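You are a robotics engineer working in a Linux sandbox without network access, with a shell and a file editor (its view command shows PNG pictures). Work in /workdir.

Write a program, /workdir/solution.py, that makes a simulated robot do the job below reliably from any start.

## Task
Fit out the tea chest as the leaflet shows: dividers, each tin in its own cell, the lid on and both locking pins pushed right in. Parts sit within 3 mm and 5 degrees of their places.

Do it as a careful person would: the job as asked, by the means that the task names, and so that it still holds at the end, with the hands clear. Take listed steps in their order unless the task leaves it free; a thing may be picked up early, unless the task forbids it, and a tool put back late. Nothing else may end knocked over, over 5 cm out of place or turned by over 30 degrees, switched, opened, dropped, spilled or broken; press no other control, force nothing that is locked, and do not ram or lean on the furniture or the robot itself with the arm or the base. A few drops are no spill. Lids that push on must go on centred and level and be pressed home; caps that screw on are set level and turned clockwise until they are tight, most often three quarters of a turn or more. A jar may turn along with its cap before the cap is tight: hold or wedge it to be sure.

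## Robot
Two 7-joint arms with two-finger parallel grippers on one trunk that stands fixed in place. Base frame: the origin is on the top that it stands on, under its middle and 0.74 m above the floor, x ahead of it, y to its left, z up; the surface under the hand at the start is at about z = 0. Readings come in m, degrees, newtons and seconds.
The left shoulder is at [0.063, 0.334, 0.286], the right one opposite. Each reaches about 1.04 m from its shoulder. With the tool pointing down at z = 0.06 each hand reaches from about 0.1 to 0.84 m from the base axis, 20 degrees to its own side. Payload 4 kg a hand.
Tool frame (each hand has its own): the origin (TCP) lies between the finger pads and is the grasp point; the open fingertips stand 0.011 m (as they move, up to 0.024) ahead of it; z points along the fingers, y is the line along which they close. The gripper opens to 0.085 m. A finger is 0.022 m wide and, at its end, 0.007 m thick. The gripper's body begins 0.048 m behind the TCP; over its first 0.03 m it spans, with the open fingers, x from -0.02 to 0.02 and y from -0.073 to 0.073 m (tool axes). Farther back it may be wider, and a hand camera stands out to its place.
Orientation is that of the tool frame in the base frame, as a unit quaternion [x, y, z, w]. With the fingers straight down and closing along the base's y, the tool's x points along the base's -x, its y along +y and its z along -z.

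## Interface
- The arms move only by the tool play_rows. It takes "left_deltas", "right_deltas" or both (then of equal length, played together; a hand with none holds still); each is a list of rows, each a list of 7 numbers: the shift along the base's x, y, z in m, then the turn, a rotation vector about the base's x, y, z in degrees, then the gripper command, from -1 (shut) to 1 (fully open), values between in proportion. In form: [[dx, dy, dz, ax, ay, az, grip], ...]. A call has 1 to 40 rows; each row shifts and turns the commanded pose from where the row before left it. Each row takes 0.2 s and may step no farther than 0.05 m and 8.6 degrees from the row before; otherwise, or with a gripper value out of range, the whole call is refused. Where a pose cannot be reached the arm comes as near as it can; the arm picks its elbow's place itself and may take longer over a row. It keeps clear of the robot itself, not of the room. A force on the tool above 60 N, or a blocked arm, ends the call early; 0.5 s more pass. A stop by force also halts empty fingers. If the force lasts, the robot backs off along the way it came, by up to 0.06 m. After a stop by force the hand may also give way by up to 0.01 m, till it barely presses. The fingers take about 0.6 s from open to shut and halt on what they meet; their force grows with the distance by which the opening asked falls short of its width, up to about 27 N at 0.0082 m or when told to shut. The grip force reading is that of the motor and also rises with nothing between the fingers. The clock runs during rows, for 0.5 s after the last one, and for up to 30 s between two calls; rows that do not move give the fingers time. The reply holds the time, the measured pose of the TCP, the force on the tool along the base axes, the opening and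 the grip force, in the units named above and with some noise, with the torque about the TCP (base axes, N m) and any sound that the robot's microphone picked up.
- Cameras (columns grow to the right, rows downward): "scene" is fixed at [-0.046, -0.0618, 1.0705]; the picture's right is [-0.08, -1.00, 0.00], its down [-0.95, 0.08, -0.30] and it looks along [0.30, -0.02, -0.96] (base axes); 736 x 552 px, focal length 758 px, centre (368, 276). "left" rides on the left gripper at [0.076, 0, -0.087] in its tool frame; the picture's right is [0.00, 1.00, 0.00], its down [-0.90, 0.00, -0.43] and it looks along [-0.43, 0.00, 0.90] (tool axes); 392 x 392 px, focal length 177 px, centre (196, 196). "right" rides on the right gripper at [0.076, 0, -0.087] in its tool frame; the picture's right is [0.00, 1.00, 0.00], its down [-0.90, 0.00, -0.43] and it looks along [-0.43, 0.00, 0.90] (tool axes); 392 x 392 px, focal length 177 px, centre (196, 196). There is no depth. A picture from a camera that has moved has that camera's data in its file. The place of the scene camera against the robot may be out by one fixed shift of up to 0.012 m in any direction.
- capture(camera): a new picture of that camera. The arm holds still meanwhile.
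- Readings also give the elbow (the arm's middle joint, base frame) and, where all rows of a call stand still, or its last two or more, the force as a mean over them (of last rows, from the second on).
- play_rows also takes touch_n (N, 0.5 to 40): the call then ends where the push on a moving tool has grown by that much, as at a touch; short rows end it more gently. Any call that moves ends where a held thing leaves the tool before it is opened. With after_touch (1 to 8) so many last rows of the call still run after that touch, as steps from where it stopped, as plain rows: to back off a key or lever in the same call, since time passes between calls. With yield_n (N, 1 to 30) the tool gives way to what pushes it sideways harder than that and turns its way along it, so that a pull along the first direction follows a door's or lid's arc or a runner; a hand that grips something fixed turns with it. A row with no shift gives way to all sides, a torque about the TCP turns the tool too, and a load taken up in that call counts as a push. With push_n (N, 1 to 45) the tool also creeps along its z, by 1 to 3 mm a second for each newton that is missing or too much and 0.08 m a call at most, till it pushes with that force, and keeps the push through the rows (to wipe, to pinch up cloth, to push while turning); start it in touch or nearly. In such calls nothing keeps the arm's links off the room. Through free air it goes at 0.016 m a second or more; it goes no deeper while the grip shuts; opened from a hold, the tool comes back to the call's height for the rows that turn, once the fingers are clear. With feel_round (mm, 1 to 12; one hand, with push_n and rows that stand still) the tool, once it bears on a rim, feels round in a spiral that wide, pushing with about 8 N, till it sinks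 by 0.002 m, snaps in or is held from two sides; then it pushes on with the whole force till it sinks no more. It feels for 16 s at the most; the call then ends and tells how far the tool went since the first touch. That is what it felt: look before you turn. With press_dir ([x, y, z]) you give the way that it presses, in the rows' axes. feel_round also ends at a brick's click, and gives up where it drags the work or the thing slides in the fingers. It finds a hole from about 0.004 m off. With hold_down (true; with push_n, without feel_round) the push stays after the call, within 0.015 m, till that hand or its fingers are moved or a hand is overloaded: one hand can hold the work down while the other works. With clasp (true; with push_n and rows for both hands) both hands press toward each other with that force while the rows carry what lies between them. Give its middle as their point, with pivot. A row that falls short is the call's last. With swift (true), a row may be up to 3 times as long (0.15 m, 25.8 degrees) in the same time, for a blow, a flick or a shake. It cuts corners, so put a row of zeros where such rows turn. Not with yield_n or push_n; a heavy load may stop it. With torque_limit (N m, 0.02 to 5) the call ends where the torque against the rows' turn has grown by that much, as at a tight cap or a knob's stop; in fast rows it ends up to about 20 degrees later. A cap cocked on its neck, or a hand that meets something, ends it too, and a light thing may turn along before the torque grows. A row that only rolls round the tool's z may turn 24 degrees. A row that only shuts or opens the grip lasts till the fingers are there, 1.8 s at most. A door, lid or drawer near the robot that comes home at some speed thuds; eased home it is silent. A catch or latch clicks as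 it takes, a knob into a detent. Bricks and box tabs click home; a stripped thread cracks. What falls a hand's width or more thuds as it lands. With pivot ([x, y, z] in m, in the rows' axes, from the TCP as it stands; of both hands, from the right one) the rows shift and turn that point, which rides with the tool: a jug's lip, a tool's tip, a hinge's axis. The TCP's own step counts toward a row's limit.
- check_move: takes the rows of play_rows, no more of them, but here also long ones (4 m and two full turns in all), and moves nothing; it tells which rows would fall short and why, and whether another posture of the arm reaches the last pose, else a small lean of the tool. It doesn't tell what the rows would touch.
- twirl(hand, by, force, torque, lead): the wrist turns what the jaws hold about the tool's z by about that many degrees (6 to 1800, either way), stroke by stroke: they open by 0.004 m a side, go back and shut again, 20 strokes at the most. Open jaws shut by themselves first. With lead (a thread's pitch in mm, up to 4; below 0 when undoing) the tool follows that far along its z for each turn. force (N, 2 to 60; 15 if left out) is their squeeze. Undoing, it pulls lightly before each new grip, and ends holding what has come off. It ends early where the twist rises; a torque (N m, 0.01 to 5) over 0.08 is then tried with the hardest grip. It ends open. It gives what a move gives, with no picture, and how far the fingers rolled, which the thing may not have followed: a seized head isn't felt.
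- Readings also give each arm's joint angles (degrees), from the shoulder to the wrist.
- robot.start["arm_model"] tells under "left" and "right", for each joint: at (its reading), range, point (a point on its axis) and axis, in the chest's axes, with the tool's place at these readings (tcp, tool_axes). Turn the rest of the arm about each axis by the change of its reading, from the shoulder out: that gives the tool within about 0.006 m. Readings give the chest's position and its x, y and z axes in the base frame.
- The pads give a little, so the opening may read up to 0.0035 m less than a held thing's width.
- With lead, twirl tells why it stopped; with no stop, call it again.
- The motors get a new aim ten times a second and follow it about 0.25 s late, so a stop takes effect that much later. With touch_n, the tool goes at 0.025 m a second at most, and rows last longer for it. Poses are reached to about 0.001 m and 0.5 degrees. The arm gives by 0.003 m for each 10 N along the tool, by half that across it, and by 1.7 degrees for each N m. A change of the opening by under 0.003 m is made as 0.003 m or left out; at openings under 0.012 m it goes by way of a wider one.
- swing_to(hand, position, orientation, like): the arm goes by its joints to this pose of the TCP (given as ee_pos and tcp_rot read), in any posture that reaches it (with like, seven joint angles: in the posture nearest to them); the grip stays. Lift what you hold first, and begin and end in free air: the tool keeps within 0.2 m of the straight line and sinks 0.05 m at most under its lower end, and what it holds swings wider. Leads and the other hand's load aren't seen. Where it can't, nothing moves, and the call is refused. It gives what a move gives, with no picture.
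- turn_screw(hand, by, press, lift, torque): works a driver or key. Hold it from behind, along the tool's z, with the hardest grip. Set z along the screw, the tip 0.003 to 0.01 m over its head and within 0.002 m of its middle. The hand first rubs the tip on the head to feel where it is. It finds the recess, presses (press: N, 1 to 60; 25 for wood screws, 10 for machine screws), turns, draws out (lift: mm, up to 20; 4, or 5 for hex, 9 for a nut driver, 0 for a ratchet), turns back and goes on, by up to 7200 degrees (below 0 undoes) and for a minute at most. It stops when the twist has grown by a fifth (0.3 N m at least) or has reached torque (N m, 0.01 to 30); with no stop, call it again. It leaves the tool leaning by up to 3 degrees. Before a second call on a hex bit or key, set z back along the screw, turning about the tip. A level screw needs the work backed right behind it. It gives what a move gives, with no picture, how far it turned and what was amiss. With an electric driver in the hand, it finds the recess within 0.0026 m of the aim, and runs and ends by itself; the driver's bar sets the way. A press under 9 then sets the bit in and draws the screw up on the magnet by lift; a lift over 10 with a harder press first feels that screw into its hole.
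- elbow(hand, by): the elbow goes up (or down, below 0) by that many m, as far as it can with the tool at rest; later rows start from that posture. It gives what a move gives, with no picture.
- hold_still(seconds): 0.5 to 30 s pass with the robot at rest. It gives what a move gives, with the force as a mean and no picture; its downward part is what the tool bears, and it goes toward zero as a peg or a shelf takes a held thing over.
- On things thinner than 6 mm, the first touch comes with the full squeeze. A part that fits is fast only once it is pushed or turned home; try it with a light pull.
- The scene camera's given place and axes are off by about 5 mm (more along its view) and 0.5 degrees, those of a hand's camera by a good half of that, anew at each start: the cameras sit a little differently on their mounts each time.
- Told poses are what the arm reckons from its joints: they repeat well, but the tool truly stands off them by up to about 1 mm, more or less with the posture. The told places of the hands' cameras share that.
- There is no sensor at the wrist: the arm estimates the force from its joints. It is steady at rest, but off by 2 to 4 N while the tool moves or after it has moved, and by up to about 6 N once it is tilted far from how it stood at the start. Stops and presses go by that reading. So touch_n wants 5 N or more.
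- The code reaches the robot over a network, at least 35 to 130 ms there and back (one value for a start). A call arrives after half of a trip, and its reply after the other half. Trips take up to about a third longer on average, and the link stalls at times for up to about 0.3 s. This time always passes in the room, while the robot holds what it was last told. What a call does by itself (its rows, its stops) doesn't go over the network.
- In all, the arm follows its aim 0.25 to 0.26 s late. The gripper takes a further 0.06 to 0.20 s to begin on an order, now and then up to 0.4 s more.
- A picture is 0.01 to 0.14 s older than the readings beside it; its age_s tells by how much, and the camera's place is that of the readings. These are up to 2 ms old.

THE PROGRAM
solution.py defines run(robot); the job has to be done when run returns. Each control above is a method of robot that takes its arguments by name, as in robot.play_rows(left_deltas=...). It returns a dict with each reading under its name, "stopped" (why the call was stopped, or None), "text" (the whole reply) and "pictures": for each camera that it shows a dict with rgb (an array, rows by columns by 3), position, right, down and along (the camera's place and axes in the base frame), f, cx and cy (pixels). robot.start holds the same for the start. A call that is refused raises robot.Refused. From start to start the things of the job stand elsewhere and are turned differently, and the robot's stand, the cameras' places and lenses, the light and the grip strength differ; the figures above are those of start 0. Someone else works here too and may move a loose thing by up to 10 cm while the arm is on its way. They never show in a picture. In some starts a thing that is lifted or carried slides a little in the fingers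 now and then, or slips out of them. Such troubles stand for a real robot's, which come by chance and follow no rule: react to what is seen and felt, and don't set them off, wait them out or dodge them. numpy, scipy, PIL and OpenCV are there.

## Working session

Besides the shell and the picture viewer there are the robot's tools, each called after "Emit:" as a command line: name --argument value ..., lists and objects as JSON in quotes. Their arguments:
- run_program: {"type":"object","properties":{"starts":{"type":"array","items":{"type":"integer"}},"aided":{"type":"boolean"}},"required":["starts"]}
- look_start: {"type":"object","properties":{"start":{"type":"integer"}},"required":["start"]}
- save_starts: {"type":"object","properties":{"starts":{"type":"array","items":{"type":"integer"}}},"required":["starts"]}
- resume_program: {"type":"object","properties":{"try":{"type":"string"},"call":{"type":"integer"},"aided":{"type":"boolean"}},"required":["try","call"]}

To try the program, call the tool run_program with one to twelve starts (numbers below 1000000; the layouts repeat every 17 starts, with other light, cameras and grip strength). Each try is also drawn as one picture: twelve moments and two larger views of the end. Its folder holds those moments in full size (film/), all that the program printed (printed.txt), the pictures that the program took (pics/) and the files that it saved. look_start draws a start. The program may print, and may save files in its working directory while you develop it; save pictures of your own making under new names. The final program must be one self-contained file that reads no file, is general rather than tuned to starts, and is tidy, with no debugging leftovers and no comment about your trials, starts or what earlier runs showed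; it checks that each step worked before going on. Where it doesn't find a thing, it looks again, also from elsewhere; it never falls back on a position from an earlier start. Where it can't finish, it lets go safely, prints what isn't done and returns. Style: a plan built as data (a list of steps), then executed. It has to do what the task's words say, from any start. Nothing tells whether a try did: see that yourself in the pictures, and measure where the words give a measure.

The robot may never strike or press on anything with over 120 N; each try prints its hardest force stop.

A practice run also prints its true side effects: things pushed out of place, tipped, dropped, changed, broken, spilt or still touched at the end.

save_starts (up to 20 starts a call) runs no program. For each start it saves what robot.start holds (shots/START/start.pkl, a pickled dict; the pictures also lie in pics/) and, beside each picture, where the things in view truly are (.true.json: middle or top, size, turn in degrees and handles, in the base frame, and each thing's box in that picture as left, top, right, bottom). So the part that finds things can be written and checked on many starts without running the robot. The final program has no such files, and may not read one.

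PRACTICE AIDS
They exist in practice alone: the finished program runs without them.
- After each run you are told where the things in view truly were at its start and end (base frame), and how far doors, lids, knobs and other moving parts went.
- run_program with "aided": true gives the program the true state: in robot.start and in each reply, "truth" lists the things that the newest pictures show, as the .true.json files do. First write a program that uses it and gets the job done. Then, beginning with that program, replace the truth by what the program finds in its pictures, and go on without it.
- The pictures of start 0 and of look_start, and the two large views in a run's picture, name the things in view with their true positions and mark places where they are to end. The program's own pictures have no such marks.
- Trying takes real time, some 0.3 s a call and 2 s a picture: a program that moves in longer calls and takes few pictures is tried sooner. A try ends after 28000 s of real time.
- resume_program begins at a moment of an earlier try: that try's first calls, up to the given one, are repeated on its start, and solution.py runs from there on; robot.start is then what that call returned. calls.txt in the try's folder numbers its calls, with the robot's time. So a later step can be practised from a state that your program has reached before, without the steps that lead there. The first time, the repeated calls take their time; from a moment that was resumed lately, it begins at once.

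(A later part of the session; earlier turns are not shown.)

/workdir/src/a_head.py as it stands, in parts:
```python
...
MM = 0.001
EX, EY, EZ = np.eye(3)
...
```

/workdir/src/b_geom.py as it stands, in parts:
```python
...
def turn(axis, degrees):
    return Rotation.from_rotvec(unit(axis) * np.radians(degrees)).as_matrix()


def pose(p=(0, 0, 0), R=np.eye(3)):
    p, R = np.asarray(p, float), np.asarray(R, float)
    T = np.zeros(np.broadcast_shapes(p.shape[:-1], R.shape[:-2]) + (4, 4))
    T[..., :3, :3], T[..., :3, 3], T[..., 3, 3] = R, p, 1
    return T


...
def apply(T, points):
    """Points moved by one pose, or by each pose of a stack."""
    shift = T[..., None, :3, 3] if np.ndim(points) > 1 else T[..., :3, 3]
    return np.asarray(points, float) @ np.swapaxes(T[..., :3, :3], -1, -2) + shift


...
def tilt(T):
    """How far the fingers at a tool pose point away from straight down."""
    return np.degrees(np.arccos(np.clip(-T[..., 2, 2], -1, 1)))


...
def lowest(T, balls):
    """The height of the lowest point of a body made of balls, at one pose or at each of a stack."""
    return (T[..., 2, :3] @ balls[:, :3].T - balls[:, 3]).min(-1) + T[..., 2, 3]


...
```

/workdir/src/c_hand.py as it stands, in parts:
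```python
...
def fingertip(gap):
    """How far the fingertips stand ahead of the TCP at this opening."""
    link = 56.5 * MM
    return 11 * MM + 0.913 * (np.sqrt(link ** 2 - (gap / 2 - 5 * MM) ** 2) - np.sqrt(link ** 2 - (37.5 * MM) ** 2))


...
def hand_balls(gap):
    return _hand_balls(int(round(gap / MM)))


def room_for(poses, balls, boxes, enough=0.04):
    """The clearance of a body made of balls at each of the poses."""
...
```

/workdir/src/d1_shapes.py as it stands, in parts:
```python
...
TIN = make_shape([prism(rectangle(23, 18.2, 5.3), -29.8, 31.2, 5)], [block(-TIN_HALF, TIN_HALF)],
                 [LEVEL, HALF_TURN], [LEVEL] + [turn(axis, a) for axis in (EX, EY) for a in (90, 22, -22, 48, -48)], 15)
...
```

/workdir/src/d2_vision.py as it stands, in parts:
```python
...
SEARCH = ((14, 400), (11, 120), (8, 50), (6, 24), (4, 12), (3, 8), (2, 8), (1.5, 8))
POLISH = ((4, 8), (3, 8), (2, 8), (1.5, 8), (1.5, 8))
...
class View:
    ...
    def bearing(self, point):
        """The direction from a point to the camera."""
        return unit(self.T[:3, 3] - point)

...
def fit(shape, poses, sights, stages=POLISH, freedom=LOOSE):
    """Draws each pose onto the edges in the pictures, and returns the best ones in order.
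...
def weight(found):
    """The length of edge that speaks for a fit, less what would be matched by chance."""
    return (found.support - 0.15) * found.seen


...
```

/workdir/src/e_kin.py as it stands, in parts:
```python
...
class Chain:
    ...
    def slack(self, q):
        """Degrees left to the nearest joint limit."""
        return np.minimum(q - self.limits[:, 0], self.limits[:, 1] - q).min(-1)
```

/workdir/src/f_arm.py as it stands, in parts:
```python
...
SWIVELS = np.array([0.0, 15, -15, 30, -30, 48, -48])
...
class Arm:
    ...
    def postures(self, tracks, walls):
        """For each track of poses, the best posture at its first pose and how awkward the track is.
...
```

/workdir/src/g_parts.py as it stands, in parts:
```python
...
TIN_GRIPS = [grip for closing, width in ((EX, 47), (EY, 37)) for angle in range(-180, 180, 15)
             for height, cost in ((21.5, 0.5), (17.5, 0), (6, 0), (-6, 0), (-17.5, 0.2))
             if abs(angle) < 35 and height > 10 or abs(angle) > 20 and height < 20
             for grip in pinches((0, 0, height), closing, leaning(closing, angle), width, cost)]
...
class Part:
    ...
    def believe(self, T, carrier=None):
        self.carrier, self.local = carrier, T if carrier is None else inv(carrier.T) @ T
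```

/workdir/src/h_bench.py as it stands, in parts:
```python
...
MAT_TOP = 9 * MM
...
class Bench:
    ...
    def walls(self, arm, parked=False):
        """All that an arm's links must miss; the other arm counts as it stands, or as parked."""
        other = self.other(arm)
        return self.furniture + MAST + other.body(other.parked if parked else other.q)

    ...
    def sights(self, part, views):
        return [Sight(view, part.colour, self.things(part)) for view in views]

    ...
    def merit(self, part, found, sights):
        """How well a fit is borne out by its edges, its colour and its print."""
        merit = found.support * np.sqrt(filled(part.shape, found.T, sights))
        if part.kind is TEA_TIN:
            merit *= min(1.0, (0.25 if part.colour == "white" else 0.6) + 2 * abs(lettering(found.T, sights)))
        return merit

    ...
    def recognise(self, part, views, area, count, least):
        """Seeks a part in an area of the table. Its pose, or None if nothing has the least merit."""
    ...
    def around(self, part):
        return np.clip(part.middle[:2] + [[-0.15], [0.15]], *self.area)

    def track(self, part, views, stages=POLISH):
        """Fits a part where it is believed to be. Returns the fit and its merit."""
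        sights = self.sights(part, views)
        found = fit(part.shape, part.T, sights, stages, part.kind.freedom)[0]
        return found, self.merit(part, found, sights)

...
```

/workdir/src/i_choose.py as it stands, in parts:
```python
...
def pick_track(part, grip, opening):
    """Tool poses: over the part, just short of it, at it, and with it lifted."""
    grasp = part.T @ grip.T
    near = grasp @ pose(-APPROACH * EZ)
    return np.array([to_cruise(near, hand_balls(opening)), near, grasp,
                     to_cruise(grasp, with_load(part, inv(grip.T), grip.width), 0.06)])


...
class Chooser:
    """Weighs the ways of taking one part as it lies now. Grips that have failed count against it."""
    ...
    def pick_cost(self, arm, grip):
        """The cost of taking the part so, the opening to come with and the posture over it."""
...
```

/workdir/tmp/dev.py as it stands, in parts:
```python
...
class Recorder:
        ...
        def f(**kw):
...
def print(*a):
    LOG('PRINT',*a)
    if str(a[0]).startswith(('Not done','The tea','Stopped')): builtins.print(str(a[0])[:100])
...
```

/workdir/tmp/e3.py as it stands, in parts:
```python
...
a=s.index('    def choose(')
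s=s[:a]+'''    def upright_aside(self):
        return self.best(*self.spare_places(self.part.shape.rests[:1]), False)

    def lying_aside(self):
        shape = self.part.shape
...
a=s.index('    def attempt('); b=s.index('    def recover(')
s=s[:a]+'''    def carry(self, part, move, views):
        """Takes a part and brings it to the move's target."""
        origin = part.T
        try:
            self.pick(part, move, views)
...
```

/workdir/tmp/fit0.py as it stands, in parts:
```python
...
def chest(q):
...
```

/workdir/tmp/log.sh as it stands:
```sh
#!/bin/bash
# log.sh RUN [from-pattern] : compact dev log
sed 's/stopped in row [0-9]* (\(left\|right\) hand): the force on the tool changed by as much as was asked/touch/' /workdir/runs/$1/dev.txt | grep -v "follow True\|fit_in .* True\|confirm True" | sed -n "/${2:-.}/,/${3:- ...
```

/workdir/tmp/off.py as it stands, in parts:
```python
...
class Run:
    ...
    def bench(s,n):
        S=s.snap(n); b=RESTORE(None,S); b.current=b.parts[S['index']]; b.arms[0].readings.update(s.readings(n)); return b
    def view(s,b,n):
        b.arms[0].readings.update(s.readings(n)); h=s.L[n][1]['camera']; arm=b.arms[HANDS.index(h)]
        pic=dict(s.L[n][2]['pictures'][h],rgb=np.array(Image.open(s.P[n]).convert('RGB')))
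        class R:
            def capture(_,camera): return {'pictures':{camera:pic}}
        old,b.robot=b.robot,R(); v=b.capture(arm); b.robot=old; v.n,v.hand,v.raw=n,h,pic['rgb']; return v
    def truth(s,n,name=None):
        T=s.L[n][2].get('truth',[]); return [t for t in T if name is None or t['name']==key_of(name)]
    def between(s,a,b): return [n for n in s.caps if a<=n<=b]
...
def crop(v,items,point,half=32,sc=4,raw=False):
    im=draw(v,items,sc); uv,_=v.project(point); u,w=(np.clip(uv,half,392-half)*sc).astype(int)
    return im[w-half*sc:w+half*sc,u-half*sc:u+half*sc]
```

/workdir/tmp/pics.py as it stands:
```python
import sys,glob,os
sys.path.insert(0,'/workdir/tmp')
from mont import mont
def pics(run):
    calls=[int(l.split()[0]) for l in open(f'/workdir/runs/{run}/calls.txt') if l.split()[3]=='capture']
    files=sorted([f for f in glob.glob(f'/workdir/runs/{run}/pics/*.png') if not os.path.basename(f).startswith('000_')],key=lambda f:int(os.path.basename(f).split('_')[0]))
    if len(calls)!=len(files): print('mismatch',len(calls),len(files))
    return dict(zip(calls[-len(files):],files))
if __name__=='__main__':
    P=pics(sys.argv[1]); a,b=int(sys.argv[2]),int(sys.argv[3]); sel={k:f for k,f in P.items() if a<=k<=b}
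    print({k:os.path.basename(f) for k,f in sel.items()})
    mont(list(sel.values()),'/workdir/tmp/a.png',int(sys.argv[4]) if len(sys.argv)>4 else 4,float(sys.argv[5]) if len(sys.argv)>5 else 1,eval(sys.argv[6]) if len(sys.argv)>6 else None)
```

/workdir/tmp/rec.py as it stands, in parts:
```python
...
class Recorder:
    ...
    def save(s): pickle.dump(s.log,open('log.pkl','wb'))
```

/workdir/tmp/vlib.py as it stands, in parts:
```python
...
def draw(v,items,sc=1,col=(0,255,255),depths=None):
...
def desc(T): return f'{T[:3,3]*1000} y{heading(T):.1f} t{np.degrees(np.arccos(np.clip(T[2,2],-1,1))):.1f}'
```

```bash
cd /workdir && W=150 tmp/log.sh 013_start1 "===== front long" "===== left short" | grep -v "  survey\|stop: touch" | head -24; echo; W=150 tmp/log.sh 013_start15 "===== back long" "===== front" | head -40; echo; W=150 tmp/log.sh 013_start4 "===== black" | grep -v survey | head -24; cat > tmp/u1.py <<'E'
from off import *
r=Run('013_start1')
for n in (149,158,160,176,184,190):
    print(n,[(t['name'][:5],np.round(np.array(t['centre'])*1000).tolist(),t['yaw'],t['tilt']) for t in r.truth(n) if 'long' in t['name']])
E
python3 tmp/u1.py
```

```text
[122 229s c26] ===== front long divider
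[129 242s c27] locate [ 236.5 -212.9   29.4] y92.4 t0.0 2 views merit 0.35 | truth d=[0.5 0.1 0.4] y-87.0 t0
[129 242s c27] choose left cost 0.2 tilts 0/0 w5 open23 drop0 home=True [314.   22.6  30. ] y89.6 t0.0
[150 271s c27] picked gap 4.7 held-nominal [-0.4 -0.3 -0.1] | truth d=[ 0.4 -0.5  2. ] y-87.0 t1
[151 273s c27]    stop: stopped (left hand): the held thing left the tool [308.  -59.6 156.7] F [-0.5, -0.5, 2.3] touch None
[151 273s c27] RECOVER Slipped('it slipped out of the fingers')
[152 274s c27] PRINT front long divider: it slipped out of the fingers
[159 293s c28] locate [ 300.1 -141.4   53.3] y92.0 t18.0 3 views merit 0.39 | truth d=[0.1 0.6 0.3] y-88.0 t18
[159 293s c28] choose right cost 1.4 tilts 3/15 w5 open23 drop0 home=True [314.   22.6  30. ] y-90.4 t0.0
[177 316s c28]    stop: stopped in row 4 (right hand): the held thing left the tool [ 299.8 -144.2  177.3] F [1.1, 0.5, 0.6] touch None
[177 316s c28] RECOVER Slipped('it slipped out of the fingers')
[178 317s c28] PRINT front long divider: it slipped out of the fingers
[183 322s c29] locate [ 298.4 -150.4   40.4] y93.6 t8.0 2 views merit 0.52 | truth d=[-0.6  1.6 -0.6] y-86.0 t7
[183 322s c29] choose right cost 2.6 tilts 8/0 w5 open23 drop0 home=True [314.   22.6  30. ] y89.6 t0.0
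[198 348s c30] picked gap 4.7 held-nominal [ 0.5 -0.8 -0.3] | truth d=[ 0.2  1.7 -1.2] y-86.0 t7
[212 365s c30]   inspect 2 views d(tool) [-0.   0.3  2.1] [ 0.1 -0.1  0.2] sup 0.52 | truth d=[-0.4  1.2 -2.9] y-90.0 t3
[217 370s c30]   stroke False part-goal [ 1.   0.2 42.6] F [-0.3  0.5  2.1] gap 4.3
[222 379s c30]   inspect 2 views d(tool) [ 0.6 -0.3 -0.6] [-0.1  2.7 -0.1] sup 0.48 | truth d=[ 0.1  1.7 -3.1] y-90.0 t2
[228 388s c30]   stroke True part-goal [ 0.1 -0.  -2.5] F [-0.9 -1.   5.9] gap 4.3
[236 401s c31]   shortfall 1.1 [-0.9 -1.3  0.9] [ 0.6  0.2 -0.4] | truth d=[ 0.3 -0.   0.9] y-90.0 t0
[236 401s c31] ===== left short divider

[68 121s c24] ===== back long divider
[72 154s c25] locate [ 261.1 -373.6   45.5] y93.7 t0.0 2 views merit 0.44 | truth d=[-1.9 -1.6 16.5] y-86.0 t0
[72 154s c25] choose left cost 1.6 tilts 15/15 w5 open23 drop0 home=True [ 305.5 -124.8   30. ] y-90.2 t0.0
[93 183s c25] picked gap 3.1 held-nominal [-0.1  0.6 -0.6] | truth d=[-1.5 -0.  15.9] y-86.0 t3
[109 211s c26]   inspect 2 views d(tool) [-0.3 -0.8 12.2] [-0.1  8.1  0.1] sup 0.43 | truth d=[0.3 0.  1.9] y90.0 t9
[114 216s c26]    stop: touch [ 307.5 -128.   120.6] F [0.5, -0.3, 0.3] touch 7
[114 216s c26]   stroke False part-goal [ 0.9  0.  50.1] F [ 0.5 -0.3  0.3] gap 3.1
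[119 225s c27]   inspect 2 views d(tool) [ 1.   0.1 -1.7] [0.  1.7 0.8] sup 0.50 | truth d=[2.4 0.7 3.8] y89.0 t6
[124 230s c27]    stop: touch [ 307.1 -126.9  118.8] F [0.3, -0.8, -1.4] touch 7
[124 230s c27]   stroke False part-goal [ 0.6  0.8 50. ] F [ 0.3 -0.8 -1.4] gap 2.9
[126 230s c27]   inspect 1 views d(tool) [-3.3 -0.1 -3.9] [-0.   3.   0.6] sup 0.45 | truth d=[ 0.9 -0.2  8.5] y89.0 t7
[131 236s c27]    stop: touch [ 307.6 -122.8  104.9] F [0.7, -1.8, 1.1] touch 7
[131 236s c27]   stroke False part-goal [ 0.8 -0.5 39.7] F [ 0.7 -1.8  1.1] gap 2.9
[133 237s c27]   inspect 1 views d(tool) [ 0.1 -0.2 -0.5] [-0.  -0.2 -0.2] sup 0.55 | truth d=[0.3 0.2 9.9] y90.0 t10
[138 242s c27]    stop: touch [ 306.3 -121.8   98.9] F [1.1, -0.7, 0.8] touch 7
[138 242s c27]   stroke False part-goal [-0.5  0.5 34.3] F [ 1.1 -0.7  0.8] gap 2.9
[140 244s c27]   inspect 1 views d(tool) [-1.2  0.2  3.3] [ 0.1 -0.8  0.3] sup 0.52 | truth d=[-0.1  1.9  7.4] y89.0 t18
[145 249s c27]    stop: touch [ 306.6 -125.1  106.4] F [-0.4, -0.7, -0.1] touch 7
[145 249s c27]   stroke False part-goal [ 0.  -3.3 38.4] F [-0.4 -0.7 -0.1] gap 2.9
[147 250s c27]   inspect 1 views d(tool) [-0.8  0.3  1.4] [-0.1  0.   0.4] sup 0.54 | truth d=[-0.3  0.3  5.1] y89.0 t15
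[152 255s c27]    stop: touch [ 306.1 -121.8  111. ] F [1.6, -1.2, -0.4] touch 7
[152 255s c27]   stroke False part-goal [-0.2 -1.1 41.6] F [ 1.6 -1.2 -0.4] gap 2.9
[157 266s c27]   inspect 2 views d(tool) [1.4 0.2 3.6] [ 0.3 -8.9  0.5] sup 0.48 | truth d=[0.4 0.3 1.6] y89.0 t10
[162 272s c28]   stroke True part-goal [ 0.9 -0.5  1.3] F [0.  1.5 6. ] gap 2.9
[170 286s c28]   shortfall -0.9 [-0.1 -0.2 -1.1] [0.4 0.1 0. ] | truth d=[-0.4  0.2 -1.1] y91.0 t0
[170 286s c28] ===== front long divider

[566 914s c36] ===== black tin
[571 927s c36] locate [ 136.2 -409.5   37.6] y19.5 t13.6 2 views merit 0.43 | truth d=[ 0.2 -0.5  1.6] y20.0 t14
[571 927s c39] choose right cost 4.8 tilts 46/60 w37 open55 drop0 home=False [412.6 -39.3  29.8] y-90.0 t0.0
[589 949s c39]    stop: stopped in row 5 (right hand): the held thing left the tool [ 147.2 -405.3  171.5] F [-1.1, 0.2, 1.8] touch None
[589 949s c39] RECOVER Slipped('it slipped out of the fingers')
[590 950s c39] PRINT black tin: it slipped out of the fingers
[599 970s c39] locate [ 143.7 -476.9   18.5] y-19.0 t90.0 2 views merit 0.64 | truth d=[-1.3 -0.9 -0.5] y-19.0 t90
[599 970s c46] choose left cost 8.8 tilts 45/45 w47 open65 drop0 home=False [97.6 80.7 18.2] y-135.0 t90.0
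[617 1002s c46] RECOVER Setback('the left hand fell short of its aim')
[619 1005s c46] PRINT black tin: the left hand fell short of its aim
[626 1021s c47] locate [ 143.5 -477.1   18.5] y-18.0 t90.0 2 views merit 0.44 | truth d=[-1.5 -1.1 -0.5] y-19.0 t90
[626 1021s c54] choose NONE
[657 1107s c62]   flat 1786
[657 1107s c69] choose left cost 10.3 tilts 45/45 w47 open65 drop0 home=False [97.6 80.7 18.2] y-135.0 t90.0
[662 1132s c69] locate [ 143.1 -478.1   18.6] y161.7 t90.0 2 views merit 0.45 | truth d=[-1.9 -2.1 -0.4] y-19.0 t90
[662 1132s c76] choose NONE
[689 1191s c83]   flat 1797
[689 1191s c88] choose NONE
[689 1191s c88] PRINT black tin: no grip reaches it
[694 1217s c89] locate [ 142.9 -477.8   18.5] y161.9 t90.0 2 views merit 0.42 | truth d=[-2.1 -1.8 -0.5] y-19.0 t90
[694 1217s c95] choose NONE
[722 1275s c103]   flat 1708
[722 1275s c110] choose NONE
[722 1275s c110] PRINT black tin: no grip reaches it
149 [('long ', [238.0, -213.0, 55.0], -87.0, 2), ('long ', [356.0, 24.0, 30.0], -90.0, 0)]
158 [('long ', [300.0, -142.0, 53.0], -88.0, 18), ('long ', [356.0, 24.0, 30.0], -90.0, 0)]
160 [('long ', [300.0, -142.0, 53.0], -88.0, 18), ('long ', [356.0, 24.0, 30.0], -90.0, 0)]
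176 [('long ', [300.0, -141.0, 79.0], -88.0, 18), ('long ', [356.0, 24.0, 30.0], -90.0, 0)]
184 [('long ', [299.0, -152.0, 41.0], -86.0, 7), ('long ', [356.0, 24.0, 30.0], -90.0, 0)]
190 [('long ', [299.0, -152.0, 41.0], -86.0, 7), ('long ', [356.0, 24.0, 30.0], -90.0, 0)]
```

```bash
cd /workdir && cat > tmp/u2.py <<'E'
from off import *
r=Run('013_start15'); b=r.bench(70); p=b.current; print('survey',desc(p.T), r.truth(72,p.name)[1]['centre'])
ns=r.between(68,86); print(ns); V=[r.view(b,n) for n in ns]
for v in V: print(v.n,v.hand,v.bearing(p.middle),np.linalg.norm(v.T[:3,3]-p.middle))
T=b.recognise(p,V[:2],b.around(p),4,.15); print(desc(T))
Tt=pose((.263,-.372,.029),turn(EZ,94))
for X in (T,Tt):
    p.believe(X); S=b.sights(p,V[:2]); f=fit(p.shape,X,S)[0]; print(desc(f.T),f.support,f.seen,weight(f),b.merit(p,f,S),[b.track(p,[v],POLISH[2:])[1] for v in V])
Image.fromarray(np.hstack([draw(v,[(p.shape,T)],2)[100:680,100:680] for v in V])).save('tmp/a.png')
E
python3 tmp/u2.py
```

```text
survey [ 260.47 -371.07   28.6 ] y93.9 t0.0 [0.263, -0.372, 0.029]
[68, 70, 72, 82]
68 right [-0.45  0.36  0.81] 0.3803305015016302
70 right [-0.01  0.31  0.95] 0.2071945762761976
72 right [-0.   -0.57  0.82] 0.20721495286755734
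82 left [ 0.02 -0.2   0.98] 0.1867059241920368
[ 260.56 -371.99   27.  ] y93.7 t0.0
[ 260.58 -372.33   27.04] y93.8 t0.3 0.5322618120729192 709.8036439934872 271.33082716891164 0.5038806972048557 [np.float64(0.3554207409783048), np.float64(0.7622905621864292), np.float64(0.48549236981910526), np.float64(0.6947946891447199)]
[ 260.63 -373.16   26.81] y93.7 t0.6 0.5378661953807021 709.4053234653771 275.1543437953321 0.5090100471177582 [np.float64(0.37588116648449066), np.float64(0.7409107001211166), np.float64(0.4989715473831927), np.float64(0.6881801916071765)]
```

View /workdir/tmp/a.png

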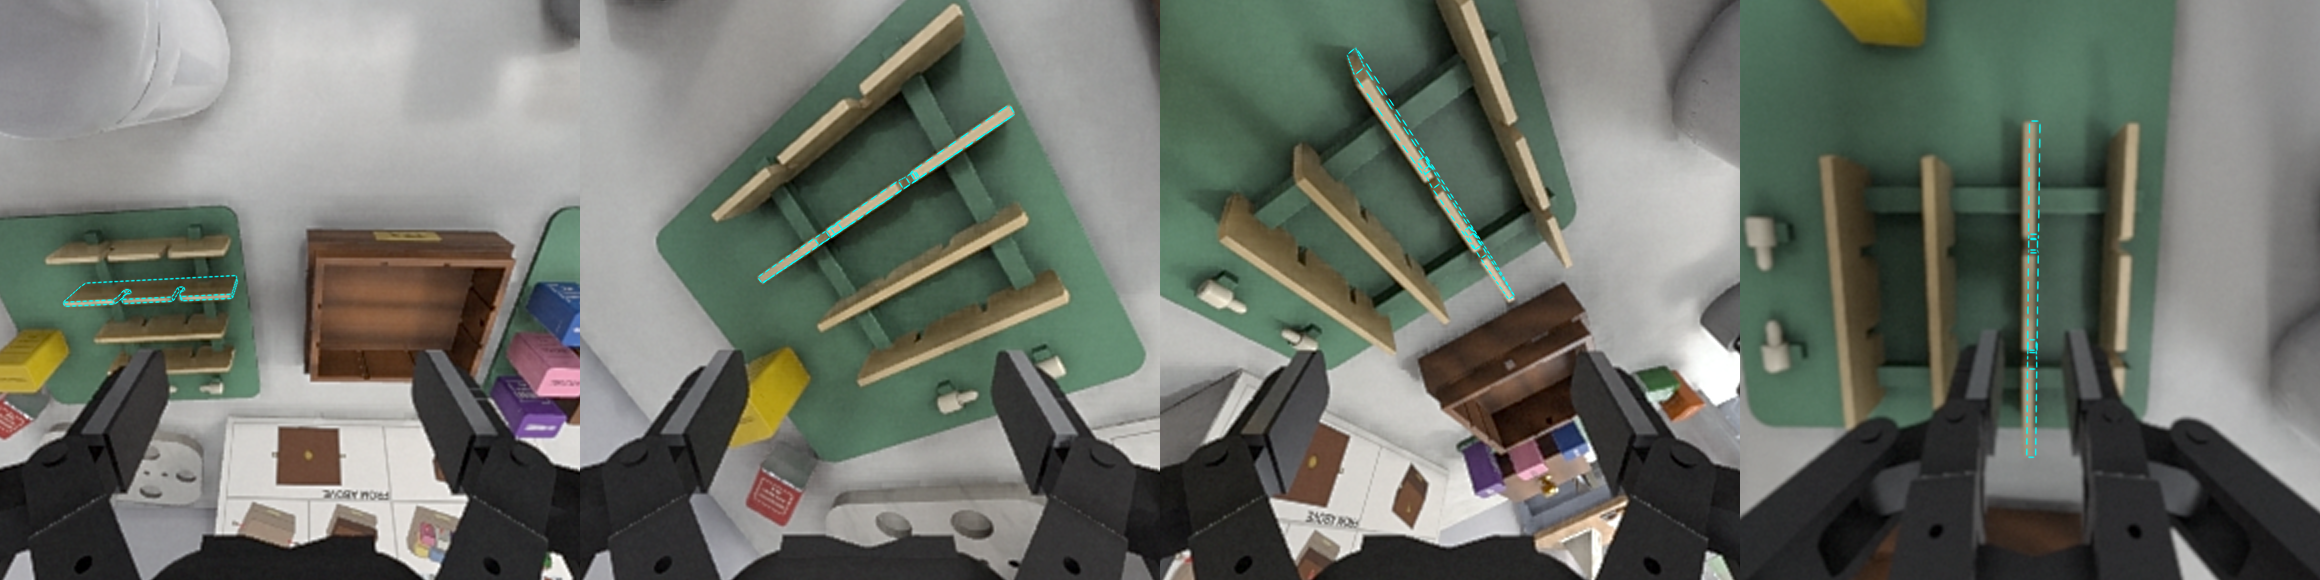

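```bash
cd /workdir; cat > tmp/u3.py <<'E'
from off import *
r=Run('013_start4'); b=r.bench(626); p=b.current
V=[r.view(b,n) for n in r.between(620,626)]; p.believe(pose((.144,-.477,.019))@TIN.rests[1]); p.believe(b.recognise(p,V,b.around(p),4,.15)); print(desc(p.T),p.T[:3,:3])
for q in b.parts:
    if q.boxes and q is not p and np.linalg.norm(q.middle-p.middle)<.25: print(q.name,desc(q.T))
c=Chooser(b,p,[]); arm=b.arms[1]; walls=c.walls[arm]; print(b.chest.T[:3,3])
for g in TIN_GRIPS:
    G=p.T@g.T
    if tilt(G)>78 or lowest(G,hand_balls(g.width))<MAT_TOP+MM: continue
    tr=pick_track(p,g,g.width+.018); q=arm.chain.postures(tr,SWIVELS); span=np.linalg.norm(tr[:,:3,3]-arm.chain.hand*tr[:,:3,2]-arm.chain.shoulder,axis=1)
    cost=c.pick_cost(arm,g)[0]
    if abs(apply(g.T,fingertip(g.width)*EZ)[2])<.01 and apply(g.T,fingertip(g.width)*EZ)[2]>0: print(f'tilt {tilt(G):.0f} z',G[:3,2],'x',G[:3,0],'span',span,'slack %.0f'%arm.chain.slack(q).min(0).max(),'post %.1f'%arm.postures(tr[None],walls)[1][0],'room %.3f'%room_for(tr,hand_balls(g.width+.018),walls+arm.column).min(),'cost %.1f'%cost)
print(arm.chain.limits.tolist())
E
python3 tmp/u3.py; W=150 tmp/log.sh 013_start8 "===== orange" | grep -v survey | head -40
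```

```text
[ 143.58 -476.93   18.81] y-17.9 t90.0 [[ 0.95  0.   -0.31]
 [-0.31  0.   -0.95]
 [-0.    1.    0.  ]]
[ 0.28 -0.03  0.  ]
tilt 45 z [-0.22 -0.67 -0.71] x [ 0.22  0.67 -0.71] span [0.2  0.19 0.17 0.18] slack -14 post inf room 0.004 cost inf
tilt 45 z [-0.22 -0.67 -0.71] x [-0.22 -0.67  0.71] span [0.2  0.19 0.17 0.18] slack -14 post inf room 0.004 cost inf
tilt 30 z [-0.15 -0.48 -0.87] x [ 0.27  0.82 -0.5 ] span [0.18 0.15 0.13 0.18] slack -18 post inf room 0.006 cost inf
tilt 30 z [-0.15 -0.48 -0.87] x [-0.27 -0.82  0.5 ] span [0.18 0.15 0.13 0.18] slack -18 post inf room 0.012 cost inf
tilt 15 z [-0.08 -0.25 -0.97] x [ 0.3   0.92 -0.26] span [0.19 0.16 0.14 0.2 ] slack -18 post inf room 0.006 cost inf
tilt 15 z [-0.08 -0.25 -0.97] x [-0.3  -0.92  0.26] span [0.19 0.16 0.14 0.2 ] slack -18 post inf room 0.020 cost inf
tilt 0 z [-0. -0. -1.] x [ 0.31  0.95 -0.  ] span [0.23 0.2  0.18 0.24] slack -11 post inf room 0.022 cost inf
tilt 0 z [-0. -0. -1.] x [-0.31 -0.95  0.  ] span [0.23 0.2  0.18 0.24] slack -11 post inf room 0.037 cost inf
tilt 15 z [ 0.08  0.25 -0.97] x [0.3  0.92 0.26] span [0.29 0.27 0.25 0.29] slack 1 post inf room 0.003 cost inf
tilt 15 z [ 0.08  0.25 -0.97] x [-0.3  -0.92 -0.26] span [0.29 0.27 0.25 0.29] slack 1 post inf room -0.003 cost inf
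tilt 30 z [ 0.15  0.48 -0.87] x [0.27 0.82 0.5 ] span [0.35 0.33 0.31 0.34] slack 13 post inf room -0.082 cost inf
tilt 30 z [ 0.15  0.48 -0.87] x [-0.27 -0.82 -0.5 ] span [0.35 0.33 0.31 0.34] slack 13 post inf room -0.082 cost inf
tilt 45 z [ 0.22  0.67 -0.71] x [0.22 0.67 0.71] span [0.41 0.4  0.38 0.38] slack 25 post inf room -0.140 cost inf
tilt 45 z [ 0.22  0.67 -0.71] x [-0.22 -0.67 -0.71] span [0.41 0.4  0.38 0.38] slack 25 post inf room -0.140 cost inf
[[-175.0, 175.0], [-126.0, 126.0], [-175.0, 175.0], [2.0, 145.0], [-175.0, 175.0], [-117.0, 117.0], [-175.0, 175.0]]
[512 847s c34] ===== orange tin
[518 863s c34] locate [ 65.2 220.4  18.5] y100.2 t90.0 2 views merit 0.39 | truth d=[-2.8 -0.6 -0.5] y-80.0 t90
[518 863s c36] choose right cost 8.0 tilts 30/60 w47 open65 drop0 home=False [103.3  59.3  29.8] y135.0 t0.0
[529 885s c37] RECOVER Setback('it is no longer where it was')
[531 888s c37] PRINT orange tin: it is no longer where it was
[539 909s c38] locate [ 65.2 220.3  18.5] y100.2 t90.0 2 views merit 0.39 | truth d=[-2.8 -0.7 -0.5] y-80.0 t90
[539 909s c40] choose right cost 9.2 tilts 30/60 w47 open65 drop0 home=False [103.3  59.3  29.8] y135.0 t0.0
[550 931s c41] RECOVER Setback('it is no longer where it was')
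[552 934s c41] PRINT orange tin: it is no longer where it was
[560 955s c42] locate [ 65.2 220.3  18.5] y100.5 t90.0 2 views merit 0.40 | truth d=[-2.8 -0.7 -0.5] y-80.0 t90
[560 955s c44] choose right cost 10.0 tilts 30/60 w47 open65 drop0 home=False [103.3  59.3  29.8] y135.0 t0.0
[571 978s c44] RECOVER Setback('it is no longer where it was')
[573 981s c44] PRINT orange tin: it is no longer where it was
[581 1003s c46] locate [ 65.2 220.6  18.5] y100.3 t90.0 2 views merit 0.38 | truth d=[-2.8 -0.4 -0.5] y-80.0 t90
[581 1003s c47] choose right cost 10.8 tilts 30/60 w47 open65 drop0 home=False [ -76.7 -105.7   29.8] y-45.0 t0.0
[600 1040s c49] picked gap 47.2 held-nominal [-0.2  0.9  0.4] | truth d=[-0.7  0.1  2.3] y-81.0 t90
[600 1040s c49] RECOVER Setback('the right arm finds no way there')
[602 1042s c49]   inspect 1 views d(tool) [-0.7  0.1  3. ] [-0.1  0.7  0.2] sup 0.63 | truth d=[ 0.2  0.4 -1.3] y-81.0 t90
[607 1050s c49]    stop: touch [ 37.3 215.8  40.3] F [0.1, 1.0, -1.1] touch 8
[610 1054s c49] put_down [ 65.2 220.4  17.8] y100.0 t90.0 | truth d=[ 0.2  0.4 -1.2] y-80.0 t90
[611 1055s c49] PRINT orange tin: the right arm finds no way there
[621 1081s c51] locate [ 63.1 219.5  18.5] y99.8 t90.0 2 views merit 0.39 | truth d=[-1.9 -0.5 -0.5] y-80.0 t90
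[621 1081s c53] choose right cost 11.8 tilts 30/60 w47 open65 drop0 home=False [103.3  59.3  29.8] y135.0 t0.0
[632 1108s c54] RECOVER Setback('it is no longer where it was')
[634 1111s c54] PRINT orange tin: it is no longer where it was
[642 1133s c55] locate [ 63.1 219.7  18.5] y100.1 t90.0 2 views merit 0.37 | truth d=[-1.9 -0.3 -0.5] y-80.0 t90
[642 1133s c57] choose right cost 13.3 tilts 30/60 w47 open65 drop0 home=False [103.3  59.3  29.8] y135.0 t0.0
[653 1154s c58] RECOVER Setback('it is no longer where it was')
[655 1157s c58] PRINT orange tin: it is no longer where it was
[663 1178s c59] locate [ 63.  219.7  18.5] y99.7 t90.0 2 views merit 0.38 | truth d=[-2.  -0.3 -0.5] y-80.0 t90
[663 1178s c65] choose NONE
[694 1264s c73]   flat 1853
[694 1264s c74] choose left cost 5.9 tilts 34/30 w47 open56 drop0 home=True [ 233.8 -131.    41.5] y-90.1 t0.0
[701 1290s c75] locate [ 63.3 219.8  18.5] y100.3 t90.0 2 views merit 0.28 | truth d=[-1.7 -0.2 -0.5] y-80.0 t90
[701 1290s c77] choose right cost 16.0 tilts 30/60 w47 open65 drop0 home=False [-76.7 104.3  29.8] y-90.0 t0.0
[724 1326s c78] picked gap 47.2 held-nominal [0.8 0.4 0.2] | truth d=[-0.8  1.3 -0.5] y-80.0 t90
[724 1326s c78] RECOVER Setback('the right arm finds no way there')
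[726 1328s c78]   inspect 1 views d(tool) [-1.  -0.2 -0.9] [ 0.   0.8 -0.1] sup 0.35 | truth d=[-1.   0.6 -0.2] y-80.0 t90
[731 1337s c78]    stop: touch [ 47.5 216.8  36.3] F [-0.7, 0.8, 0.1] touch 8
[734 1341s c78] put_down [ 64.2 220.4  19.1] y100.4 t90.3 | truth d=[-0.8  0.4  0.1] y-80.0 t90
```

```bash
cd /workdir && cat > tmp/u4.py <<'E'
from off import *
r=Run('013_start8'); b=r.bench(529); p=b.current
ns=r.between(513,529); V=[r.view(b,n) for n in ns]; print(ns,[v.hand for v in V])
p.believe(b.recognise(p,V[:-1],b.around(p),4,.15)); print(desc(p.T))
for v in V:
    f,m=b.track(p,[v],POLISH[2:]); print(v.n,desc(f.T),'%.2f %.2f'%(f.support,m),f.seen,v.bearing(p.middle))
f,m=b.track(p,V); print(desc(f.T),m); f,m=b.track(p,V,SEARCH[3:]); print(desc(f.T),m)
Image.fromarray(np.hstack([crop(v,[(p.shape,p.T)],p.middle,70,3) for v in V])).save('tmp/a.png')
E
python3 tmp/u4.py
```

```text
[516, 518, 529] ['left', 'left', 'right']
[ 65.23 220.39  18.5 ] y100.2 t90.0
516 [ 65.11 222.14  15.75] y101.6 t88.1 0.37 0.31 278.9721894577739 [ 0.39 -0.66  0.64]
518 [ 68.36 221.81  12.31] y100.5 t91.3 0.54 0.48 191.80361350775758 [-0.27 -0.16  0.95]
529 [ 68.2  220.86  17.98] y100.5 t88.7 0.34 0.00 30.16290986903969 [-0.85 -0.15  0.5 ]
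[ 66.8  220.48  17.71] y100.1 t90.0 0.3768075069381393
[ 66.76 220.46  17.68] y100.2 t90.0 0.3822413188647022
```

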